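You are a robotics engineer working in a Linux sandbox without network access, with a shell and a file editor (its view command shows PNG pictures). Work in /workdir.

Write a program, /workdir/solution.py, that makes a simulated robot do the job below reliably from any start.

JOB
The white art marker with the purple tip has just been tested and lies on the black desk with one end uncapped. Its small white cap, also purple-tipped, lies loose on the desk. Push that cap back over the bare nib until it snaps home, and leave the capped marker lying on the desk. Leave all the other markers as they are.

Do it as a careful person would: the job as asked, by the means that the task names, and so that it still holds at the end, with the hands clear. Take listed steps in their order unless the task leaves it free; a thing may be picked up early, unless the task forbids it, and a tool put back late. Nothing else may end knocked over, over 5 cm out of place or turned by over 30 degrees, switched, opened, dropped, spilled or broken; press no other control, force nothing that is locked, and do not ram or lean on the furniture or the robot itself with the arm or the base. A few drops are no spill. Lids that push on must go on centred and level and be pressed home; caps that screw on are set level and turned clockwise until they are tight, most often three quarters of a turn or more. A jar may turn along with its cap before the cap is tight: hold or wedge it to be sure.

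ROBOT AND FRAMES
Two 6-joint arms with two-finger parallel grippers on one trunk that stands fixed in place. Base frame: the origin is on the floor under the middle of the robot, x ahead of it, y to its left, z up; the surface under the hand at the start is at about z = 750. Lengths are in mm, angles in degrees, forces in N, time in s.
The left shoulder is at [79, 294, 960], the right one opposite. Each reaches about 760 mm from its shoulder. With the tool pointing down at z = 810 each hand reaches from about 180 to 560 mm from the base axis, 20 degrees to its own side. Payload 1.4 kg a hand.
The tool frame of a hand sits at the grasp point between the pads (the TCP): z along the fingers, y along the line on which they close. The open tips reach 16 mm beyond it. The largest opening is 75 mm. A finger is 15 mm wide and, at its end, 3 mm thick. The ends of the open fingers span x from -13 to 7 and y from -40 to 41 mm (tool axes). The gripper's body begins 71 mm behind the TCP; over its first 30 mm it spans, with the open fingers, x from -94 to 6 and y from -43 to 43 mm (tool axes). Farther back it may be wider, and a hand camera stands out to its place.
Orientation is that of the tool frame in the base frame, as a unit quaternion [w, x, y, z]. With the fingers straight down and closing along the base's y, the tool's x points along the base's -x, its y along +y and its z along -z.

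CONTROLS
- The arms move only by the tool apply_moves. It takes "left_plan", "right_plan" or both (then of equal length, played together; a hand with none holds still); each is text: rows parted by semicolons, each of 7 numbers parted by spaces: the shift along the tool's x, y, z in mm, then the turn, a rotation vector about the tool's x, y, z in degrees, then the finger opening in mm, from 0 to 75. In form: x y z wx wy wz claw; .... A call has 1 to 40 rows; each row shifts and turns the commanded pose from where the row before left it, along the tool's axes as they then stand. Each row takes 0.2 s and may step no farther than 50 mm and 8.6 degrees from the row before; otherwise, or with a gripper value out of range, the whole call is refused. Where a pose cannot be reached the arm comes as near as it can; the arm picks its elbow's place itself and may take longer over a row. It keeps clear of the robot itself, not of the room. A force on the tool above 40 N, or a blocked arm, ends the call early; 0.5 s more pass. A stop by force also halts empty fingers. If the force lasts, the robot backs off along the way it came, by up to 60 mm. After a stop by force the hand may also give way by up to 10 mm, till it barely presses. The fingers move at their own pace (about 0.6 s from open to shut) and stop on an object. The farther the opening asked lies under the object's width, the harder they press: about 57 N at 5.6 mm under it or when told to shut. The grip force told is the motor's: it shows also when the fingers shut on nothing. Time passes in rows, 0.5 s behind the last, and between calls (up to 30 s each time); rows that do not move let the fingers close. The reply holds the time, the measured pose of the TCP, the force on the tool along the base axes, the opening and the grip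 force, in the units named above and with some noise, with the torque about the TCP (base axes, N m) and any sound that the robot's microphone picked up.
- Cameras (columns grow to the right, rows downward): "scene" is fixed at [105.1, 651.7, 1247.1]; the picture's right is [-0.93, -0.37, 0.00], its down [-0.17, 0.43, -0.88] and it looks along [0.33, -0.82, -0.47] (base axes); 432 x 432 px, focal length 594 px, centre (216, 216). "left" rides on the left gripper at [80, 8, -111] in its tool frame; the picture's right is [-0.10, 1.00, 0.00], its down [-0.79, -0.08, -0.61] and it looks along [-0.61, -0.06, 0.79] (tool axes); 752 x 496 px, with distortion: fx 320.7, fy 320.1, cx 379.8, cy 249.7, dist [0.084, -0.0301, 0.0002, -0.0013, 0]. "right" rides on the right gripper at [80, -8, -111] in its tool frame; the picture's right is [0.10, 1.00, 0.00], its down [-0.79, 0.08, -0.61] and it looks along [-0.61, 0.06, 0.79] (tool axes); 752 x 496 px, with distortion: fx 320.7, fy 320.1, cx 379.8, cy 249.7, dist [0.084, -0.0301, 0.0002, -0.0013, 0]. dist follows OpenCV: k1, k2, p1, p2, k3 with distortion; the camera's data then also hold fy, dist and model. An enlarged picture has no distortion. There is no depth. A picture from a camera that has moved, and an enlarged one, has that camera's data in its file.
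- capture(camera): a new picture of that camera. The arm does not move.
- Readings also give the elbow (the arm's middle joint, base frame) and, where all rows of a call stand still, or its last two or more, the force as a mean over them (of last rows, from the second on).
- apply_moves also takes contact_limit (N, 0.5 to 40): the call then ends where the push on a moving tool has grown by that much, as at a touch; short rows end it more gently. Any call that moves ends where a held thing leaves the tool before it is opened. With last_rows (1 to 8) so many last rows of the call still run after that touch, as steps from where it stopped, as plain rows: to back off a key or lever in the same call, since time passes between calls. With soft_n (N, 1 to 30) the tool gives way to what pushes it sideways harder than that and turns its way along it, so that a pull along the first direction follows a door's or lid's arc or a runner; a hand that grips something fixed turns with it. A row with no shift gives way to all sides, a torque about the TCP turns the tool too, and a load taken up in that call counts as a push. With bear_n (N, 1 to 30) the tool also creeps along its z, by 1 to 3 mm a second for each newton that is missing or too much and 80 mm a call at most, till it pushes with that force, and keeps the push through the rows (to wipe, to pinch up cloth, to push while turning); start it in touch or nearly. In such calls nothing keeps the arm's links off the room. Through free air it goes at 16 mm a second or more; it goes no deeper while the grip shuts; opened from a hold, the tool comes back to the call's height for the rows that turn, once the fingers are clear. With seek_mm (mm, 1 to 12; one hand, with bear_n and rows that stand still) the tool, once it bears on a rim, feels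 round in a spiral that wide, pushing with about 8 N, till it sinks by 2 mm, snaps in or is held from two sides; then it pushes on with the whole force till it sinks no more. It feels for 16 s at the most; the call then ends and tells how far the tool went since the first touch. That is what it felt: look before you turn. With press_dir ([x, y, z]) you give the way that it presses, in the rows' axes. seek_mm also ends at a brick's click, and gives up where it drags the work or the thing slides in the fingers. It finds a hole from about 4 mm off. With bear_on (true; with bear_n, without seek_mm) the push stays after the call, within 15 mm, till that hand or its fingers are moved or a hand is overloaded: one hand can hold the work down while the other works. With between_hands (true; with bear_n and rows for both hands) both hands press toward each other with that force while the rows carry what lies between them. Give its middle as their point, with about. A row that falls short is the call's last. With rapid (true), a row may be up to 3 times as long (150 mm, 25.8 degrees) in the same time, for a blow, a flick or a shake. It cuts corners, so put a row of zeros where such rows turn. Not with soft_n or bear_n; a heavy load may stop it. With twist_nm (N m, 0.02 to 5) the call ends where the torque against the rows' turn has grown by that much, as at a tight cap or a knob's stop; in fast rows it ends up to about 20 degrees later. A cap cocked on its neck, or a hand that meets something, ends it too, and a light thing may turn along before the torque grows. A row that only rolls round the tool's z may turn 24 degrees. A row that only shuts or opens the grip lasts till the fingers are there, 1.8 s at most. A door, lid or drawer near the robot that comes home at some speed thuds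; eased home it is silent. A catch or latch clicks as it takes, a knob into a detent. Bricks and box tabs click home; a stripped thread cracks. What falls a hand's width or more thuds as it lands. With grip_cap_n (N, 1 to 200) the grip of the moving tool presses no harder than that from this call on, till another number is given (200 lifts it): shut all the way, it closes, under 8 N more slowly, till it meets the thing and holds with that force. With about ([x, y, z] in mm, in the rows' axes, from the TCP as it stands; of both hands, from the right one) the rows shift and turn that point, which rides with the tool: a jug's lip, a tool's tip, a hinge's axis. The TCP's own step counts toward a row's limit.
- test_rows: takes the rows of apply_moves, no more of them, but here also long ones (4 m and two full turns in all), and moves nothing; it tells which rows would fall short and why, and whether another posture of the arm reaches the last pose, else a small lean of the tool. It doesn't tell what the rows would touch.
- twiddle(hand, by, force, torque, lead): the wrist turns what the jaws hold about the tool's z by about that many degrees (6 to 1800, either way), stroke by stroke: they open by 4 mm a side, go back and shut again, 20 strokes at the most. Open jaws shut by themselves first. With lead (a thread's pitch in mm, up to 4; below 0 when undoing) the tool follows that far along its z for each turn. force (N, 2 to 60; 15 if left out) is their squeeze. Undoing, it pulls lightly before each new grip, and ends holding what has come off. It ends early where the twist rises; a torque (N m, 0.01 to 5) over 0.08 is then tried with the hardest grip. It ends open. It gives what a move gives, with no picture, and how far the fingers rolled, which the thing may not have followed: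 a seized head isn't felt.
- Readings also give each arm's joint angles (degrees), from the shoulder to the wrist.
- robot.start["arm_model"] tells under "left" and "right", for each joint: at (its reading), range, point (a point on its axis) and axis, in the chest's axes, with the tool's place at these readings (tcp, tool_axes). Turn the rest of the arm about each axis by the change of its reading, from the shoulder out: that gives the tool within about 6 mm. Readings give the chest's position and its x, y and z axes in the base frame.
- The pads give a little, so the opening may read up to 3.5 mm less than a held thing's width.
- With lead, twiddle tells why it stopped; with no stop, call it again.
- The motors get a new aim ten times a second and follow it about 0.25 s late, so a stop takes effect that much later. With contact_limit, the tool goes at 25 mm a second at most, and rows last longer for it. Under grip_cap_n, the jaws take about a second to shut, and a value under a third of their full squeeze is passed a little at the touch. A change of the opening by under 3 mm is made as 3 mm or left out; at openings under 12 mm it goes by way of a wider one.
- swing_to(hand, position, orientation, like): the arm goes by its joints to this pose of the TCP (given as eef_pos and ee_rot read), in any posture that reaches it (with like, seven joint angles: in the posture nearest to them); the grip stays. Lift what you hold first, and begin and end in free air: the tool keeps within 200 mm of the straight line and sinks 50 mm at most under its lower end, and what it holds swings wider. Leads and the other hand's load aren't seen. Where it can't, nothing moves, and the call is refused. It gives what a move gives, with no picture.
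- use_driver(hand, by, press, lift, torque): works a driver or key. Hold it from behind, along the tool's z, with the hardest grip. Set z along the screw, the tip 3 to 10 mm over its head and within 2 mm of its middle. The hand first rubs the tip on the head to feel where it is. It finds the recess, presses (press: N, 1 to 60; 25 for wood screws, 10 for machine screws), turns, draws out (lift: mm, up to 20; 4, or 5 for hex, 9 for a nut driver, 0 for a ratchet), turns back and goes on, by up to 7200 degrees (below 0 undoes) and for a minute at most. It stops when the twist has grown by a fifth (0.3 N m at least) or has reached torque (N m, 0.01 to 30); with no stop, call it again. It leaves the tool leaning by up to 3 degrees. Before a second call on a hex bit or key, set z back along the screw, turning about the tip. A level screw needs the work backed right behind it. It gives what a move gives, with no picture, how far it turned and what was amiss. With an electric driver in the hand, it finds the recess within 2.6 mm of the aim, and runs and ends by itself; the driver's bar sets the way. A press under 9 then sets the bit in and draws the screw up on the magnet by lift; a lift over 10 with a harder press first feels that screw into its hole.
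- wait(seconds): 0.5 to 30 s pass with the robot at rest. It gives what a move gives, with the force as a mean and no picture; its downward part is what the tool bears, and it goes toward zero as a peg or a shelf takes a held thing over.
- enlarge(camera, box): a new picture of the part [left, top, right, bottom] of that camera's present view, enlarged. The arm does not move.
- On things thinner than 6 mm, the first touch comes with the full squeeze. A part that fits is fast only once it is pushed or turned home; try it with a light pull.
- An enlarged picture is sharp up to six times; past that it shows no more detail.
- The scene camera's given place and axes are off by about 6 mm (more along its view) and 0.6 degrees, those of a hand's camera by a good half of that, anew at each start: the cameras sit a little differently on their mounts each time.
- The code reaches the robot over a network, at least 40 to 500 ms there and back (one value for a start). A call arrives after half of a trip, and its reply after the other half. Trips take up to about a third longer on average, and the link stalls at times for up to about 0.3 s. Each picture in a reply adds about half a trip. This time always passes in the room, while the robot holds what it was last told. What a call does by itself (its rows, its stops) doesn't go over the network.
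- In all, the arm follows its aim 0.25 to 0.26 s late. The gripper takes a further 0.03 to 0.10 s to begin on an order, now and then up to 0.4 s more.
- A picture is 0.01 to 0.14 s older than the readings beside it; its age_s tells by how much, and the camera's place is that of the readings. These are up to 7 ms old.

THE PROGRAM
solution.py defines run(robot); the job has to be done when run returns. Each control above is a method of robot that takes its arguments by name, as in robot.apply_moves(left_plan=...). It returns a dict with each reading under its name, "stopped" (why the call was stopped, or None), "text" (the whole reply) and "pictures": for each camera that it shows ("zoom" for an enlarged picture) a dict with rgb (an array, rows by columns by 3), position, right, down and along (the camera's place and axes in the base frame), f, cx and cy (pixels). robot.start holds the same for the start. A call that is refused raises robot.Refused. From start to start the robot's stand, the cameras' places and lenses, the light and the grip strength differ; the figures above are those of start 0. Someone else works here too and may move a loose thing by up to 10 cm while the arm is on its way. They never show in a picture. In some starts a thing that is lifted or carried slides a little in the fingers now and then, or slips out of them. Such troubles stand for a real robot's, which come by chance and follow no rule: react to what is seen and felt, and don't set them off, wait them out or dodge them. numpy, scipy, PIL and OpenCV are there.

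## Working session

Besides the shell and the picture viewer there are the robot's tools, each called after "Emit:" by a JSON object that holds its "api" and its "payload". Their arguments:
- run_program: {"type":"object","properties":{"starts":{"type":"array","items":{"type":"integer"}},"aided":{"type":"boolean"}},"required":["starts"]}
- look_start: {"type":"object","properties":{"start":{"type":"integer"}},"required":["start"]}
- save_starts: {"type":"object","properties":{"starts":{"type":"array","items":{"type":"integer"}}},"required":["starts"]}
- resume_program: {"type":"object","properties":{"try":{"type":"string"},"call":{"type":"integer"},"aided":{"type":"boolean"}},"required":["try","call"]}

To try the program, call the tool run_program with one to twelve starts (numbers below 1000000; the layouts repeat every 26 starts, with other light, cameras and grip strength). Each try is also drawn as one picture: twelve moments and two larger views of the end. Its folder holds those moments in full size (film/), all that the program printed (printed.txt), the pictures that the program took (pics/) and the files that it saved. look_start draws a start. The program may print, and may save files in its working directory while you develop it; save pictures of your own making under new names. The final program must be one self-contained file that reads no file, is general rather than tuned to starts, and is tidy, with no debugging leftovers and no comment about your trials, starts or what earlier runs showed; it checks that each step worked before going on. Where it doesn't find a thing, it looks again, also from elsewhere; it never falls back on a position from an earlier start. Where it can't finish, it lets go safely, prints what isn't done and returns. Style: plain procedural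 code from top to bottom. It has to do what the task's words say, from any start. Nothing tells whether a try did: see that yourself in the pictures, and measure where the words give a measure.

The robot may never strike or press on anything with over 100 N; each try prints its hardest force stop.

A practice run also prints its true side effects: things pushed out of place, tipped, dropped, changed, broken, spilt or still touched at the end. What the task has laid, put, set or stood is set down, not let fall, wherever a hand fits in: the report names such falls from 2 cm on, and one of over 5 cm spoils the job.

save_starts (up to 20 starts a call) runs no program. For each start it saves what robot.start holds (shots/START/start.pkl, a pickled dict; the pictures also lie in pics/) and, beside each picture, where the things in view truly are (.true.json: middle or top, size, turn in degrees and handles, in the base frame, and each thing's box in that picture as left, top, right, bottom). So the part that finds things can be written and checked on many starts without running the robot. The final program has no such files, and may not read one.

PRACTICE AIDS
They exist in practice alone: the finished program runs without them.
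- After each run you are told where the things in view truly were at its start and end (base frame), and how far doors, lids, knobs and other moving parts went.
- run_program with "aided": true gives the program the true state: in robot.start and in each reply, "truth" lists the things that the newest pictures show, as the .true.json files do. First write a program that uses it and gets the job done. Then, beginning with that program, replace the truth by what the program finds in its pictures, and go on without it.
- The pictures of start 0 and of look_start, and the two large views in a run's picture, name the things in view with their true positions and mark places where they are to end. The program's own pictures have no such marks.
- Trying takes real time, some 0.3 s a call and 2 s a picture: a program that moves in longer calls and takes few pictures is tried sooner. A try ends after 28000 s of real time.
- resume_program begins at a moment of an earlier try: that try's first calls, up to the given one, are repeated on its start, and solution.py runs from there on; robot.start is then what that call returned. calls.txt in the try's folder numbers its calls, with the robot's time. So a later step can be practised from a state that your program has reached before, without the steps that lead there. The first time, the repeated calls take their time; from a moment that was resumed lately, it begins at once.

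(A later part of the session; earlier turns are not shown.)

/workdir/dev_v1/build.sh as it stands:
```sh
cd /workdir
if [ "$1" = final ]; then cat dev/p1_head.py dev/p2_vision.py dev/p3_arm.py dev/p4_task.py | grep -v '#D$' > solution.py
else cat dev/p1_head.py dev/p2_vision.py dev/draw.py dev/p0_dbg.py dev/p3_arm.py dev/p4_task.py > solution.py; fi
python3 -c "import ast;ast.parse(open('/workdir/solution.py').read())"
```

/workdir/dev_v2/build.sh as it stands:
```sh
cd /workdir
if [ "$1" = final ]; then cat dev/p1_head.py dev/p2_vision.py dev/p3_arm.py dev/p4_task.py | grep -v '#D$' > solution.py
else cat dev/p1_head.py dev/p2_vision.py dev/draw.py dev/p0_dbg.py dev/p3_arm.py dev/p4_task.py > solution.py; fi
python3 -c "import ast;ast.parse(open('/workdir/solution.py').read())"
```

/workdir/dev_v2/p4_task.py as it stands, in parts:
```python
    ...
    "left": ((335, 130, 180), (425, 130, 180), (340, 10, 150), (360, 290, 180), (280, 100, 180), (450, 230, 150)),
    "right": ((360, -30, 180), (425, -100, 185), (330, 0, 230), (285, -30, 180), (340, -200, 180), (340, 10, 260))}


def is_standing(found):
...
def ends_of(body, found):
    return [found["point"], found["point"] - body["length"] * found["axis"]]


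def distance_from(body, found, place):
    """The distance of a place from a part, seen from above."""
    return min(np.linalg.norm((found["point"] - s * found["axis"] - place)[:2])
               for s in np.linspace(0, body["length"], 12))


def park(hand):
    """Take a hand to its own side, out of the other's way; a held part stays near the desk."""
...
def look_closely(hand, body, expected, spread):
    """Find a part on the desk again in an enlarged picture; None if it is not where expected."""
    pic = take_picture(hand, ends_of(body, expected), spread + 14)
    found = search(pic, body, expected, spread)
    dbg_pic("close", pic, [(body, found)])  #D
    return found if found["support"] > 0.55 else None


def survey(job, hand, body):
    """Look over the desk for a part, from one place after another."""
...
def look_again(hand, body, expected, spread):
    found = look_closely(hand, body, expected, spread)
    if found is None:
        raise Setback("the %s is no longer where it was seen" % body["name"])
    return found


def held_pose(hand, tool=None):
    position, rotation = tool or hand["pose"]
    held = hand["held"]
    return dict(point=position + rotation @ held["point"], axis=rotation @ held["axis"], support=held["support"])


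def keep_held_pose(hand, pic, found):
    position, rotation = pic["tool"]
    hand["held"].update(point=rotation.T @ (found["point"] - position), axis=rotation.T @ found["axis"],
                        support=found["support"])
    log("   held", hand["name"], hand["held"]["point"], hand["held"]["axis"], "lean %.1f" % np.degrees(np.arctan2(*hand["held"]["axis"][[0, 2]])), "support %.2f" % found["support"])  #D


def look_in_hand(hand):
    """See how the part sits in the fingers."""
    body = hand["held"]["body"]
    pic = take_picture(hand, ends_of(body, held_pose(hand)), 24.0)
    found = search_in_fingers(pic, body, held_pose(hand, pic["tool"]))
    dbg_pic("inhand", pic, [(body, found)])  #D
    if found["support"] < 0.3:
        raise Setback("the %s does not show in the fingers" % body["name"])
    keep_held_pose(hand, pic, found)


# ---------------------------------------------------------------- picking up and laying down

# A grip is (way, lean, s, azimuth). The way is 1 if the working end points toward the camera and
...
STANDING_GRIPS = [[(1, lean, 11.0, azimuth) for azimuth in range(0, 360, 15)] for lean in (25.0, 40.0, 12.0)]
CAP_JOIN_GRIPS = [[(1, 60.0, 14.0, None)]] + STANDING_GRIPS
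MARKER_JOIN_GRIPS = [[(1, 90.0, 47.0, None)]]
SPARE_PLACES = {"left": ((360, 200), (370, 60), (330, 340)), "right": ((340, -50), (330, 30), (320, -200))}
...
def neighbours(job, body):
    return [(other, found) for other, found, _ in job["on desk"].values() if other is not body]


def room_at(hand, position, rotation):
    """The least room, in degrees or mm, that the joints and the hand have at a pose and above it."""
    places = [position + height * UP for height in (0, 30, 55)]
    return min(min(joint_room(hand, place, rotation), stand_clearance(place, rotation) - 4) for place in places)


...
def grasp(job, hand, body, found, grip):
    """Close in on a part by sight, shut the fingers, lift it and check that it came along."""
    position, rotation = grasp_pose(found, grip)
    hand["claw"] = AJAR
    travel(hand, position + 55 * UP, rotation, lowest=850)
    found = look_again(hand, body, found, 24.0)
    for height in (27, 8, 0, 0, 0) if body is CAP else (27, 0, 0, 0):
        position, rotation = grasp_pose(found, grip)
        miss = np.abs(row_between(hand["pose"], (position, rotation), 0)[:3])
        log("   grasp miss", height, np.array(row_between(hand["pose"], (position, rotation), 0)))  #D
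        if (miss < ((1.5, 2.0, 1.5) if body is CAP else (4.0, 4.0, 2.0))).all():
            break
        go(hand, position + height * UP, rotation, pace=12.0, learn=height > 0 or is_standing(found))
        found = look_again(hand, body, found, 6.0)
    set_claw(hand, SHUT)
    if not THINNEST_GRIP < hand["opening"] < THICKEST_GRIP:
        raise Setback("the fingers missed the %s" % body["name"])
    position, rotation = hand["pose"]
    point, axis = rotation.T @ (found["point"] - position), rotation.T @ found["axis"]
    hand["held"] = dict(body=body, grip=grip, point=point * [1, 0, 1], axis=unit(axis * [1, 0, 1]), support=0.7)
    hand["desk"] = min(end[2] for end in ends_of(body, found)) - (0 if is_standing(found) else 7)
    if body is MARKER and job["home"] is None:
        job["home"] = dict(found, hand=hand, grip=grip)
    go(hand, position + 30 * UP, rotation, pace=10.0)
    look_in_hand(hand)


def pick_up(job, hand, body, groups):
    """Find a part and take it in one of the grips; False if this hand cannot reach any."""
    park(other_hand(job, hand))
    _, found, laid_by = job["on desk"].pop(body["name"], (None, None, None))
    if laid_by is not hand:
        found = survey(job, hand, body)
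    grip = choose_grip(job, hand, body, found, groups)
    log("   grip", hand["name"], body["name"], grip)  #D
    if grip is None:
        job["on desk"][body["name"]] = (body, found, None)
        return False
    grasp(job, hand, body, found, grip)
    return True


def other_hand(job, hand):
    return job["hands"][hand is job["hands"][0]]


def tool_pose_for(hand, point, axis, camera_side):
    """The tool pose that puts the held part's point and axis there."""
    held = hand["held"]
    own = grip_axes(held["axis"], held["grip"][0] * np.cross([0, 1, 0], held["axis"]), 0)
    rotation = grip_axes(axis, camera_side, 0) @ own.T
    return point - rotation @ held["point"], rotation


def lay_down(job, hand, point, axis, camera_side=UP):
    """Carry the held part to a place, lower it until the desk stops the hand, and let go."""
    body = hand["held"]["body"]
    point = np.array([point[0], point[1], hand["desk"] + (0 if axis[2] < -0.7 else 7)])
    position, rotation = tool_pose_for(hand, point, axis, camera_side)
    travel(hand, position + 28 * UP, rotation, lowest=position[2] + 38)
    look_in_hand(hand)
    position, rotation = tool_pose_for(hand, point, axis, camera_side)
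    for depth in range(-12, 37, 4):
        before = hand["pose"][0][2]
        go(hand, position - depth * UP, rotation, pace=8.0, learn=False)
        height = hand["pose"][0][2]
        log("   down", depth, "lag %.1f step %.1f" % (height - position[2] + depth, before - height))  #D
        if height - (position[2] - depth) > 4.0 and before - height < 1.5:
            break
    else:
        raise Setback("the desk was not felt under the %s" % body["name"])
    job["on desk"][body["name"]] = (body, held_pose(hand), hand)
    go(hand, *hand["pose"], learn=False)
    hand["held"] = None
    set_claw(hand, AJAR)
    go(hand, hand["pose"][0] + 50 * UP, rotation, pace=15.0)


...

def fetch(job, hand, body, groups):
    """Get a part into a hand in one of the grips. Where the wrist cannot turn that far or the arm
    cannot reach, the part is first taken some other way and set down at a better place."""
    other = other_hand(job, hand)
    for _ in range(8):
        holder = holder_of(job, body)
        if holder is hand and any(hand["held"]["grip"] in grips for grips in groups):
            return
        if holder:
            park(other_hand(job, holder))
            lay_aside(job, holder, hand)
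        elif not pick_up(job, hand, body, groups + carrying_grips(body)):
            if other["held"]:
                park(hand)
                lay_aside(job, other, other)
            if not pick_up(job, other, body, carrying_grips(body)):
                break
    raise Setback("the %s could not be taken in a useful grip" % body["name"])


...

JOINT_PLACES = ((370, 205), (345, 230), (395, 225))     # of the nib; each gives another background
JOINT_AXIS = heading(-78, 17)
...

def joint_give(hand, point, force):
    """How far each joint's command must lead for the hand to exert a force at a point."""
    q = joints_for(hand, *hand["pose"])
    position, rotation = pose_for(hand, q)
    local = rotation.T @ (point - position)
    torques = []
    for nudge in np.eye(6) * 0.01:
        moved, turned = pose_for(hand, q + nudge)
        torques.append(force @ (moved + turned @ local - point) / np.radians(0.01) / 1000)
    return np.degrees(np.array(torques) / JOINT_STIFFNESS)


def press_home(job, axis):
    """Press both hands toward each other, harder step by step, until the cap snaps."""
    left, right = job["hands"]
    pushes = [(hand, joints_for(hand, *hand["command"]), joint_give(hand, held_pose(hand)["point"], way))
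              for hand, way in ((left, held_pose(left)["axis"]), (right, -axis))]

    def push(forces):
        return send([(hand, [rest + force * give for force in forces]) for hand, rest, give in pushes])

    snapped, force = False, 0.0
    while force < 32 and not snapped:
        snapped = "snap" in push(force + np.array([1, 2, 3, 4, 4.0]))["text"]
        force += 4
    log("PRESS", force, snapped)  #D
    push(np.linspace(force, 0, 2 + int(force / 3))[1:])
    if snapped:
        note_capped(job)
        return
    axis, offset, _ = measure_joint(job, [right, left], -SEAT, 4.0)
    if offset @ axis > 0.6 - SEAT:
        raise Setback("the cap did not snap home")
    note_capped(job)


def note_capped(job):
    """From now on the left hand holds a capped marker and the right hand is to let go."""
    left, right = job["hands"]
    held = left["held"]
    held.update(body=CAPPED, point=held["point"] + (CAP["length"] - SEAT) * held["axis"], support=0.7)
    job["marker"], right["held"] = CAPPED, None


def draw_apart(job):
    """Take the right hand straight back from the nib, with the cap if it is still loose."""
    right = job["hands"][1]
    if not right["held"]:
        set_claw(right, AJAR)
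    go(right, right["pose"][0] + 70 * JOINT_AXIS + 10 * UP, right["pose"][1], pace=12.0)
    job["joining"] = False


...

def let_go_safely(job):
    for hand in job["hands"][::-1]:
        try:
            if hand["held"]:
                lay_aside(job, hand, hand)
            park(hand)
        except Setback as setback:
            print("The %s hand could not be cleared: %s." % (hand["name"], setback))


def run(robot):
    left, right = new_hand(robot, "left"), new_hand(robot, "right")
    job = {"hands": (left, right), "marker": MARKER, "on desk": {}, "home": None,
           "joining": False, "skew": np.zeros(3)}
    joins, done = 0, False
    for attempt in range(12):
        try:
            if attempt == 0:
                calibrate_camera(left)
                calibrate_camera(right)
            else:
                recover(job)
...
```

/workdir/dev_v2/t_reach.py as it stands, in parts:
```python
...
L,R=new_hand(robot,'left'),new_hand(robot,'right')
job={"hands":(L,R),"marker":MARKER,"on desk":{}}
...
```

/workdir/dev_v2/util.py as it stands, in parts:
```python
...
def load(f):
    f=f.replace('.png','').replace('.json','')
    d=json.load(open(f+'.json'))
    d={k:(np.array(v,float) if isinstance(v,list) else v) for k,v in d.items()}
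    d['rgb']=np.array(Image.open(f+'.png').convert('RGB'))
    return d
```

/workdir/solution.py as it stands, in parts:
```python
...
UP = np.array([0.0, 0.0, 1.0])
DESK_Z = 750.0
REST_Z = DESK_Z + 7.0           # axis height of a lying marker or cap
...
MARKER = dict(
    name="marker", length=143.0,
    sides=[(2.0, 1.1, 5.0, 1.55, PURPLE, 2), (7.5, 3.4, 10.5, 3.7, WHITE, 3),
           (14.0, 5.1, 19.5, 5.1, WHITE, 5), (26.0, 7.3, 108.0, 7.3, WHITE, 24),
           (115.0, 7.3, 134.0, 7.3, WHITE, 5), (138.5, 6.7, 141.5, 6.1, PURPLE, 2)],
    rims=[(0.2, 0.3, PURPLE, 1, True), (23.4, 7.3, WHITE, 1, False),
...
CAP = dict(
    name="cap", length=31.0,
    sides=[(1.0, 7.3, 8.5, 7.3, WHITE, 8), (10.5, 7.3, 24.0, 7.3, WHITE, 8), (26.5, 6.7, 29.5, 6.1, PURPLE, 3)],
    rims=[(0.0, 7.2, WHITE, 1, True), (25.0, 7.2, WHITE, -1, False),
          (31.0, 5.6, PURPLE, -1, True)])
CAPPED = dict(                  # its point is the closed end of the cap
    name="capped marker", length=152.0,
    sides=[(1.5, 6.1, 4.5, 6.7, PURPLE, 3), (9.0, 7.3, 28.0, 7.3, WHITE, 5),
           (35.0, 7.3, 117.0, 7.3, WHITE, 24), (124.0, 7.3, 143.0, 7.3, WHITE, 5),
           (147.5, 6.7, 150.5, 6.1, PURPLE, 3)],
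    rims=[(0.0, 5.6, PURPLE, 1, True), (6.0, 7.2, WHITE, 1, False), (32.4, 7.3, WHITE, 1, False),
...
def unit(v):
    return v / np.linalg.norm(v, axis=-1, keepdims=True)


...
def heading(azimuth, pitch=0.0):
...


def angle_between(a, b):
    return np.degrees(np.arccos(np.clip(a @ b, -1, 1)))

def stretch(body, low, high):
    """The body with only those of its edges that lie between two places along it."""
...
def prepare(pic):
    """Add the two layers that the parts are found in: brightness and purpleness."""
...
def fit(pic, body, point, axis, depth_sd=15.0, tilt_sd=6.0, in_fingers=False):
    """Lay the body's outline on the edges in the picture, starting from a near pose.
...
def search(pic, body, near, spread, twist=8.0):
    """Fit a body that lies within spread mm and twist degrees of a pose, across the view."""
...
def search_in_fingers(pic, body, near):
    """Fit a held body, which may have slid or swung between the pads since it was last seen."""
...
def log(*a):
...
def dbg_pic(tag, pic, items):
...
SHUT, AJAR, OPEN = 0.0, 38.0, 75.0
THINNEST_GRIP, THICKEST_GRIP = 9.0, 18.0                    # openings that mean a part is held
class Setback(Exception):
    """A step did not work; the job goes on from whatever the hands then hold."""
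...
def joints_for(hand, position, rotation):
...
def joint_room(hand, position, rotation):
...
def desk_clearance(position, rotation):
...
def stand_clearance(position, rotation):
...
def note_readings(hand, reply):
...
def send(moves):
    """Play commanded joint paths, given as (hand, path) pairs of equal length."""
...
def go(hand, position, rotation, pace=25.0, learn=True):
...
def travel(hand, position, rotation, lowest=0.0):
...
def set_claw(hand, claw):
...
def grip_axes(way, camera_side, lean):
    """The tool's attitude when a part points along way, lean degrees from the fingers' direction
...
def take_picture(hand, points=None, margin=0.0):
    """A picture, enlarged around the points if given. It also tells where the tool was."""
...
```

```bash
cd /workdir && python3 - <<'EOF'
p='dev/p4_task.py'; s=open(p).read()

a=s.index('def held_pose'); b=s.index('# ---------------------------------------------------------------- picking up')
s=s[:a]+'''def held_pose(hand, tool=None):
    position, rotation = tool or hand["pose"]
    return dict(point=position + rotation @ hand["held"]["point"], axis=rotation @ hand["held"]["axis"])


def track_held(hand, pic, body):
    """Fit the held part in a picture, and note its place in the fingers anew if it has shifted."""
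    expected = held_pose(hand, pic["tool"])
    found = search_in_fingers(pic, body, expected)
    shift = max(np.linalg.norm(found["point"] - expected["point"]), angle_between(found["axis"], expected["axis"]))
    if found["support"] > CLEAR_IN_HAND and shift > 1.2:
        position, rotation = pic["tool"]
        hand["held"].update(point=rotation.T @ (found["point"] - position), axis=rotation.T @ found["axis"])
        log("   held", hand["name"], hand["held"]["point"], hand["held"]["axis"], "lean %.1f" % np.degrees(np.arctan2(*hand["held"]["axis"][[0, 2]])), "shift %.1f" % shift)  #D
    return found


def look_in_hand(hand):
    """See how the part sits in the fingers."""
    body = hand["held"]["body"]
    found = track_held(hand, take_picture(hand, ends_of(body, held_pose(hand)), 24.0), body)
    dbg_pic("inhand", found["pic"], [(body, found)])  #D
    return found


'''+s[b:]
s=s.replace('''    "right": ((360, -30, 180), (425, -100, 185), (330, 0, 230), (285, -30, 180), (340, -200, 180), (340, 10, 260))}
''','''    "right": ((360, -30, 180), (425, -100, 185), (330, 0, 230), (285, -30, 180), (340, -200, 180), (340, 10, 260))}
CLEAR_ON_DESK, CLEAR_IN_HAND = 0.55, 0.45       # the support from which a fit is believed
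''')
s=s.replace('''found["support"] > 0.55 else None''','''found["support"] > CLEAR_ON_DESK else None''')
s=s.replace('''CAP_JOIN_GRIPS = [[(1, 60.0, 14.0, None)]]''','''CAP_JOIN_GRIPS = [[(1, 60.0, 15.0, None)]]''')
s=s.replace('''    return min(min(joint_room(hand, place, rotation), stand_clearance(place, rotation) - 4) for place in places)
''','''    return min(min(joint_room(hand, place, rotation), stand_clearance(place, rotation) - 4,
                   desk_clearance(place, rotation) - 8) for place in places)
''')
s=s.replace('''point=point * [1, 0, 1], axis=unit(axis * [1, 0, 1]), support=0.7)''','''point=point * [1, 0, 1], axis=unit(axis * [1, 0, 1]), usable=True)
    log("   held", hand["name"], hand["held"]["point"], hand["held"]["axis"], "lean %.1f" % np.degrees(np.arctan2(*hand["held"]["axis"][[0, 2]])))  #D''')
s=s.replace('''        job["home"] = dict(found, hand=hand, grip=grip)''','''        job["home"] = dict(point=found["point"], axis=unit(found["axis"] * [1, 1, 0]), hand=hand, grip=grip)''')
s=s.replace('''        found = survey(job, hand, body)
    grip =''','''        found = survey(job, hand, body)
        if body is CAPPED and found["axis"] @ job["capped end"] < 0:     # its two ends look alike
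            found.update(point=ends_of(body, found)[1], axis=-found["axis"])
    grip =''')

a=s.index('def lay_down'); b=s.index('def fetch')
s=s[:a]+'''def resting_pose(hand, place, axis, camera_side):
    """The tool pose in which the held part, with its middle over a place, just touches the desk."""
    half = hand["held"]["body"]["length"] / 2
    height = hand["desk"] + half * abs(axis[2]) + 7 * np.linalg.norm(axis[:2])
    return tool_pose_for(hand, np.array([place[0], place[1], height]) + half * axis, axis, camera_side)


def release(job, hand):
    if hand["held"]["body"] is CAPPED:
        job["capped end"] = held_pose(hand)["axis"]
    hand["held"] = None


def lay_down(job, hand, place, axis, camera_side=UP):
    """Carry the held part to a place, lower it until the desk stops the hand, and let go."""
    body = hand["held"]["body"]
    position, rotation = resting_pose(hand, place, axis, camera_side)
    travel(hand, position + 28 * UP, rotation, lowest=position[2] + 38)
    look_in_hand(hand)
    position, rotation = resting_pose(hand, place, axis, camera_side)
    if room_at(hand, position, rotation) < -5:
        raise Setback("the %s has swung in the fingers" % body["name"])
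    for depth in range(-12, 37, 4):
        before = hand["pose"][0][2]
        go(hand, position - depth * UP, rotation, pace=8.0, learn=False)
        height = hand["pose"][0][2]
        log("   down", depth, "lag %.1f step %.1f" % (height - position[2] + depth, before - height))  #D
        if height - (position[2] - depth) > 4.0 and before - height < 1.5:
            break
    else:
        raise Setback("the desk was not felt under the %s" % body["name"])
    job["on desk"][body["name"]] = (body, held_pose(hand), hand)
    go(hand, *hand["pose"], learn=False)
    release(job, hand)
    set_claw(hand, AJAR)
    go(hand, hand["pose"][0] + 50 * UP, rotation, pace=15.0)


def lay_aside(job, hand, taker):
    """Set the held part down at a free place, turned so that the taker can grip it either way.
    If it sits too askew for that, it is set down with the fingers straight down."""
    held = hand["held"]
    plumb = grip_axes(-UP, heading(180), 0)
    choices = []
    for x, y in SPARE_PLACES[taker["name"]]:
        place = np.array([x, y, REST_Z])
        across = unit(np.cross(taker["shoulder"] - place, UP)) * taker["sign"]
        attitudes = [(across, UP), (-across, UP)] + [(-UP, hand["shoulder"] - place)] * (held["body"] is CAP)
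        askew = (plumb @ held["axis"], plumb @ np.cross([0, held["grip"][0], 0], held["axis"]))
        free = min([140] + [distance_from(*near, place) for near in neighbours(job, held["body"])])
        choices += [(room_at(hand, *resting_pose(hand, place, *attitude)) > 3, attitude is not askew, free,
                     (place, *attitude)) for attitude in attitudes + [askew]]
    lay_down(job, hand, *max(choices, key=lambda choice: choice[:3])[3])


'''+s[b:]
s=s.replace('''        if holder is hand and any(''','''        if holder is hand and hand["held"]["usable"] and any(''')

a=s.index('JOINT_PLACES ='); b=s.index('def joint_give')
s=s[:a]+'''JOINT_PLACES = ((390, 140), (400, 110), (385, 175))     # of the nib; each gives another background
JOINT_HEIGHT = 82.0
JOINT_AXIS = heading(-80, 24)
CAMERA_ROLL = {"left": 22.0, "right": -57.0}            # about that axis, from straight above
FREE_END = {"left": (37.0, 80.0), "right": (10.0, 26.0)}    # how far a part may stand out of the pads
STAGES = (4.0, -4.0, -11.0, -18.0)                      # gaps from the nib to the cap's mouth


def camera_side(hand):
    sideways = unit(np.cross(UP, JOINT_AXIS))
    roll = np.radians(CAMERA_ROLL[hand["name"]])
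    return np.cos(roll) * np.cross(JOINT_AXIS, sideways) + np.sin(roll) * sideways


def joining_pose(hand, point):
    """The tool pose that puts the working end there, along the joint's axis, if the grip allows."""
    held = hand["held"]
    pose = tool_pose_for(hand, point, -hand["sign"] * JOINT_AXIS, camera_side(hand))
    least, most = FREE_END[hand["name"]]
    if not least < (held["point"] - [0, 0, 12]) @ held["axis"] < most or room_at(hand, *pose) < 0:
        held["usable"] = False
        raise Setback("the %s has shifted too far in the fingers" % held["body"]["name"])
    return pose


def hold_out(hand, point, lowest):
    travel(hand, *joining_pose(hand, point), lowest=lowest)
    if look_in_hand(hand)["support"] < CLEAR_IN_HAND:
        hand["held"]["usable"] = False
        raise Setback("the %s does not show in the fingers" % hand["held"]["body"]["name"])


def view_joint(job, hand, gap, spread):
    """The marker and the cap in one hand's picture. job["skew"] is how far the right arm's
    readings put a place from where the left arm's readings put it."""
    is_left = hand["name"] == "left"
    own = held_pose(hand)
    facing = dict(point=held_pose(other_hand(job, hand))["point"] + hand["sign"] * job["skew"], axis=-own["axis"])
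    marker, cap = (own, facing) if is_left else (facing, own)
    pic = take_picture(hand, ends_of(CAP, cap) + [marker["point"], marker["point"] - 105 * marker["axis"]], 12 + spread)
    bare_part = stretch(MARKER, 1 - gap, 112)
    own_body, facing_body = (bare_part, stretch(CAP, 0, 9)) if is_left else (CAP, bare_part)
    own, facing = track_held(hand, pic, own_body), search(pic, facing_body, facing, spread)
    dbg_pic("joint", pic, [(own_body, own), (facing_body, facing)])  #D
    if min(own["support"], facing["support"]) < CLEAR_IN_HAND:
        raise Setback("the %s camera does not show the cap and the nib clearly" % hand["name"])
    return (own, facing) if is_left else (facing, own)


def measure_joint(job, cameras, gap, spread):
    """The marker's axis, the mouth's offset from the nib and the cap's tilt from that axis, as the
    right arm reads them. Each view counts mainly across both the axis and its line of sight."""
    views = [view_joint(job, hand, gap, spread) for hand in cameras]
    axis = views[0][0]["axis"]
    offset_weight, offset_sum, tilt_weight, tilt_sum = np.zeros((3, 3)), 0, np.zeros((3, 3)), 0
    for marker, cap in views:
        spin = Rotation.align_vectors([axis], [marker["axis"]])[0].as_matrix()
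        ray = spin @ unit(cap["point"] - cap["pic"]["position"])
        across = unit(np.cross(axis, ray))
        weight = np.outer(across, across) + 0.02 * np.eye(3) - 0.0198 * np.outer(ray, ray)
        offset_weight += weight
        offset_sum += weight @ spin @ (cap["point"] - marker["point"])
        weight = np.outer(across, across) + 0.01 * np.eye(3)
        tilt_weight += weight
        tilt_sum += np.outer(across, across) @ spin @ (-cap["axis"] - marker["axis"])
    offset = np.linalg.solve(offset_weight, offset_sum)
    left, right = job["hands"]
    job["skew"] = held_pose(right)["point"] - offset - held_pose(left)["point"]
    log("JOINT gap %.2f" % (offset @ axis), "lat", offset - (offset @ axis) * axis, "tilt", np.degrees(np.linalg.solve(tilt_weight, tilt_sum)), "skew", job["skew"])  #D
    return axis, offset, np.linalg.solve(tilt_weight, tilt_sum)


def steer_cap(right, axis, offset, tilt, gap):
    """Move the cap so that its mouth is on the marker's axis, gap mm before the nib."""
    position, rotation = right["pose"]
    mouth = held_pose(right)["point"]
    spin = Rotation.from_rotvec(np.cross(tilt, axis)).as_matrix()
    position, rotation = mouth + gap * axis - offset + spin @ (position - mouth), spin @ rotation
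    if room_at(right, position, rotation) < -3:
        right["held"]["usable"] = False
        raise Setback("the right hand cannot bring the cap into line")
    for _ in range(2):
        go(right, position, rotation, pace=6.0)
        if np.linalg.norm(right["pose"][0] - position) < 1.7:
            break


def bring_together(job, place):
    """Hold the marker out, and the cap before its nib and in line with it."""
    left, right = job["hands"]
    nib = np.array([*place, left["desk"] + JOINT_HEIGHT])
    hold_out(left, nib, lowest=0.0)
    go(left, *joining_pose(left, nib))
    aside = nib + 20 * camera_side(right)
    hold_out(right, aside + 90 * JOINT_AXIS, lowest=820.0)
    job["joining"], job["skew"] = True, np.zeros(3)
    go(right, *joining_pose(right, aside + 45 * JOINT_AXIS))
    steer_cap(right, *measure_joint(job, [right], 45.0, 40.0), 20.0)
    steer_cap(right, *measure_joint(job, [right], 20.0, 10.0), 12.0)


def slide_on(job):
    """Slide the cap over the nib in stages, going on only while the two are in line."""
    left, right = job["hands"]
    goal, gap, spread = 12.0, 12.0, 10.0
    for _ in range(16):
        axis, offset, tilt = measure_joint(job, [right, left], goal, spread)
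        progress, gap, spread = gap - offset @ axis, offset @ axis, 4.0
        aside = np.linalg.norm(offset - gap * axis)
        if gap < 0:
            tilt = np.zeros(3)
            if aside > 6:
                raise Setback("the cap has passed beside the nib")
        if aside < 2 and (gap < STAGES[-1] + 1.5 or gap < STAGES[-2] - 2.5 and progress < 1):
            return axis
        if gap > STAGES[0] + 3 or aside < 1.8 and np.linalg.norm(tilt) < np.radians(3):
            goal = next(stage for stage in STAGES if stage < gap - 1.5)
        else:
            goal = gap if gap < -2 else STAGES[0]
        steer_cap(right, axis, offset, tilt, goal)
    raise Setback("the cap would not slide over the nib")


'''+s[b:]

a=s.index('def press_home'); b=s.index('def let_go_safely')
s=s[:a]+'''def press_home(job, axis):
    """Press both hands toward each other, harder step by step, until the cap snaps."""
    left, right = job["hands"]
    pushes = [(hand, joints_for(hand, *hand["command"]), joint_give(hand, held_pose(hand)["point"], way))
              for hand, way in ((left, held_pose(left)["axis"]), (right, -axis))]

    def push(forces):
        return send(*[(hand, [rest + force * give for force in forces]) for hand, rest, give in pushes])

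    def spacing():
        return (held_pose(right)["point"] - held_pose(left)["point"]) @ axis

    first, force, heard = spacing(), 0.0, ""
    while force < 32 and "snap" not in heard and first - spacing() < 11 + 0.5 * force:
        heard += push(force + np.array([1, 2, 3, 4, 4.0]))
        force += 4
        log("PRESS", force, "travel %.1f" % (first - spacing()))  #D
    heard += push(np.linspace(force, 0, 2 + int(force / 3))[1:])
    if "snap" not in heard:
        raise Setback("the cap did not snap home")
    right["held"] = None
    note_marker(job, CAPPED)


def note_marker(job, body):
    """From now on the left hand holds the marker with its cap, or again without it."""
    held = job["hands"][0]["held"]
    held.update(body=body, point=held["point"] + (body["length"] - job["marker"]["length"]) * held["axis"])
    job["marker"] = body


def draw_apart(job):
    """Take the right hand straight back from the nib, with the cap if it is still loose."""
    right = job["hands"][1]
    job["joining"] = False
    if not right["held"]:
        set_claw(right, AJAR)
    go(right, right["pose"][0] + 70 * JOINT_AXIS + 10 * UP, right["pose"][1], pace=12.0)


def check_cap(job):
    """See that the cap has stayed on the marker, now that the right hand has let go."""
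    marker = look_in_hand(job["hands"][0])
    cap = fit(marker["pic"], CAP, marker["point"] - CAP["length"] * marker["axis"], -marker["axis"], 2.0, 2.0)
    dbg_pic("check", marker["pic"], [(CAP, cap)])  #D
    if cap["support"] < CLEAR_IN_HAND:
        note_marker(job, MARKER)
        raise Setback("the cap has come off again")


# ---------------------------------------------------------------- the job

def put_back(job):
    """Lay the capped marker where and how it lay, and check it there."""
    home = job["home"]
    hand, axis = home["hand"], home["axis"]
    place = home["point"] + (CAPPED["length"] / 2 - MARKER["length"]) * axis
    park(other_hand(job, hand))
    fetch(job, hand, CAPPED, [[home["grip"]]])
    lay_down(job, hand, place, axis)
    found = look_again(hand, CAPPED, job["on desk"].pop(CAPPED["name"])[1], 10.0)
    middle = np.mean(ends_of(CAPPED, found), axis=0)
    if np.linalg.norm((middle - place)[:2]) > 25 or angle_between(found["axis"], axis) > 15:
        raise Setback("the capped marker has moved off its place")


def recover(job):
    """After a setback: see what the hands still hold, ease them, and take them clear of the work."""
    reply = job["hands"][0]["robot"].wait(seconds=1.0)
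    for hand in job["hands"]:
        note_readings(hand, reply)
        if hand["held"] and hand["opening"] < THINNEST_GRIP:
            release(job, hand)
    send(*[(hand, np.linspace(joints_for(hand, *hand["command"]), joints_for(hand, *hand["pose"]) + hand["sag"], 4))
           for hand in job["hands"]])
    if job["joining"]:
        draw_apart(job)
    for hand in job["hands"]:
        position, rotation = hand["pose"]
        if not hand["held"] and position[2] < DESK_Z + 90:
            set_claw(hand, AJAR)
            go(hand, position + 60 * UP, rotation, pace=15.0)


'''+s[b:]
s=s.replace('''"joining": False, "skew": np.zeros(3)}''','''"capped end": JOINT_AXIS, "joining": False, "skew": np.zeros(3)}''')
s=s.replace('''                draw_apart(job)
            put_back(job)''','''                draw_apart(job)
                check_cap(job)
            put_back(job)''')
open(p,'w').write(s)
EOF
bash dev/build.sh && python3 -m pyflakes solution.py 2>/dev/null; cat > /tmp/t.py <<'EOF'
import sys; sys.path.insert(0,'/workdir/dev')
from t_reach import *
import glob
# cap check on capped and bare markers
for run in ('007_start0','008_start3','008_start4','008_start5','008_start2'):
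    for fn in sorted(glob.glob('/workdir/runs/%s/pk_*inhand.pkl'%run)):
        pic,items=pickle.load(open(fn,'rb')); b,f=items[0]
        if b['name']=='cap': continue
        pic=prepare(pic)
        if (pic['tool'][1].T@f['axis'])[0]<0: continue
        near=dict(point=f['point']+(9*f['axis'] if b['name']=='marker' else 0),axis=f['axis'])
        m=search_in_fingers(pic,CAPPED,near)
        cap=fit(pic,CAP,m['point']-31*m['axis'],-m['axis'],2.,2.)
        print(fn[14:],b['name'],'capped %.2f cap %.2f'%(m['support'],cap['support']))
# lay-aside choices
import solution
def fake(job,hand,place,axis,side=UP):
    p,r=resting_pose(hand,place,axis,side); print('   ->',place,axis,'tool z',r[:,2],p,'room %.0f'%room_at(hand,p,r))
solution.lay_down=fake
for lean in (-10,5,21,35,45,52,60,75,90):
    a=np.array([np.sin(np.radians(lean)),0,np.cos(np.radians(lean))])
    R['held']=dict(body=CAP,grip=(1,25,11,0),point=np.array([0,0,12.])+15*a,axis=a,usable=True)
    print('cap lean',lean,end=' ')
    try: joining_pose(R,np.array([390,140,832.])-22*JOINT_AXIS); joining_pose(R,np.array([390,140,832.])+90*JOINT_AXIS+20*camera_side(R)); print('join ok',end=' ')
    except Setback: print('no join',end=' ')
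    lay_aside(job,R,R)
for way in (1,-1):
  for lean in (50,60,75,90,105,120,130):
    a=np.array([way*np.sin(np.radians(lean)),0,np.cos(np.radians(lean))])
    L['held']=dict(body=MARKER,grip=(way,90,47,None),point=np.array([0,0,11.])+47*a,axis=a,usable=True)
    print('marker lean',way,lean,end=' ')
    try: joining_pose(L,np.array([390,140,832.])); print('join ok',end=' ')
    except Setback: print('no join',end=' ')
    lay_aside(job,L,L)
EOF
python3 /tmp/t.py
```

```text
008_start3/pk_013_inhand.pkl marker capped 0.61 cap 0.22
008_start3/pk_022_inhand.pkl marker capped 0.58 cap 0.21
008_start3/pk_042_inhand.pkl capped marker capped 0.84 cap 0.90
008_start4/pk_011_inhand.pkl marker capped 0.58 cap 0.31
008_start4/pk_019_inhand.pkl marker capped 0.55 cap 0.20
008_start4/pk_049_inhand.pkl capped marker capped 0.82 cap 0.94
008_start5/pk_011_inhand.pkl marker capped 0.57 cap 0.23
008_start5/pk_021_inhand.pkl marker capped 0.54 cap 0.20
008_start5/pk_051_inhand.pkl capped marker capped 0.81 cap 0.90
008_start2/pk_015_inhand.pkl marker capped 0.56 cap 0.25
008_start2/pk_025_inhand.pkl marker capped 0.60 cap 0.17
008_start2/pk_041_inhand.pkl capped marker capped 0.65 cap 0.20
cap lean -10 join ok    -> [340. -50. 757.] [-0. -0. -1.] tool z [-0.13 -0.12 -0.98] [341.55 -48.61 776.82] room 18
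cap lean 5 join ok    -> [340. -50. 757.] [-0. -0. -1.] tool z [ 0.07  0.06 -1.  ] [339.22 -50.7  776.95] room 41
cap lean 21 join ok    -> [340. -50. 757.] [-0. -0. -1.] tool z [ 0.27  0.24 -0.93] [336.79 -52.86 776.2 ] room 28
cap lean 35 join ok    -> [340. -50. 757.] [-0. -0. -1.] tool z [ 0.43  0.38 -0.82] [334.86 -54.58 774.83] room 13
cap lean 45 join ok    -> [340. -50. 757.] [-0. -0. -1.] tool z [ 0.53  0.47 -0.71] [333.67 -55.65 773.49] room 7
cap lean 52 join ok    -> [340. -50. 757.] [-0.67  0.75  0.  ] tool z [-0.41  0.46 -0.79] [344.59 -55.14 766.46] room 7
cap lean 60 join ok    -> [340. -50. 757.] [-0.67  0.75  0.  ] tool z [-0.33  0.37 -0.87] [343.66 -54.1  767.39] room 24
cap lean 75 join ok    -> [340. -50. 757.] [-0.67  0.75  0.  ] tool z [-0.17  0.19 -0.97] [341.73 -51.94 768.59] room 39
cap lean 90 join ok    -> [340. -50. 757.] [-0.67  0.75  0.  ] tool z [-0.  0. -1.] [339.67 -49.63 769.  ] room 35
marker lean 1 50 no join    -> [360. 200. 757.] [-0.77  0.   -0.64] tool z [ 0. -0. -1.] [341.23 200.   796.57] room 39
marker lean 1 60 join ok    -> [360. 200. 757.] [-0.32 -0.95  0.  ] tool z [-0.16 -0.47 -0.87] [354.   181.97 766.53] room 23
marker lean 1 75 join ok    -> [360. 200. 757.] [-0.32 -0.95  0.  ] tool z [-0.08 -0.25 -0.97] [353.16 179.46 767.63] room 40
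marker lean 1 90 join ok    -> [360. 200. 757.] [-0.32 -0.95  0.  ] tool z [-0. -0. -1.] [352.26 176.76 768.  ] room 32
marker lean 1 105 join ok    -> [360. 200. 757.] [-0.32 -0.95  0.  ] tool z [ 0.08  0.25 -0.97] [351.36 174.05 767.63] room 23
marker lean 1 120 join ok    -> [360. 200. 757.] [-0.32 -0.95  0.  ] tool z [ 0.16  0.47 -0.87] [350.52 171.54 766.53] room 13
marker lean 1 130 join ok    -> [360. 200. 757.] [-0.32 -0.95  0.  ] tool z [ 0.2   0.61 -0.77] [350.02 170.05 765.43] room 5
marker lean -1 50 join ok    -> [360. 200. 757.] [-0.32 -0.95  0.  ] tool z [-0.2  -0.61 -0.77] [354.49 183.46 765.43] room 15
marker lean -1 60 join ok    -> [360. 200. 757.] [-0.32 -0.95  0.  ] tool z [-0.16 -0.47 -0.87] [354.   181.97 766.53] room 23
marker lean -1 75 join ok    -> [360. 200. 757.] [-0.32 -0.95  0.  ] tool z [-0.08 -0.25 -0.97] [353.16 179.46 767.63] room 32
marker lean -1 90 join ok    -> [360. 200. 757.] [-0.32 -0.95  0.  ] tool z [-0. -0. -1.] [352.26 176.76 768.  ] room 40
marker lean -1 105 join ok    -> [360. 200. 757.] [-0.32 -0.95  0.  ] tool z [ 0.08  0.25 -0.97] [351.36 174.05 767.63] room 43
marker lean -1 120 join ok    -> [360. 200. 757.] [-0.32 -0.95  0.  ] tool z [ 0.16  0.47 -0.87] [350.52 171.54 766.53] room 23
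marker lean -1 130 no join    -> [360. 200. 757.] [ 0.77 -0.    0.64] tool z [ 0. -0. -1.] [378.77 200.   828.07] room 29
```

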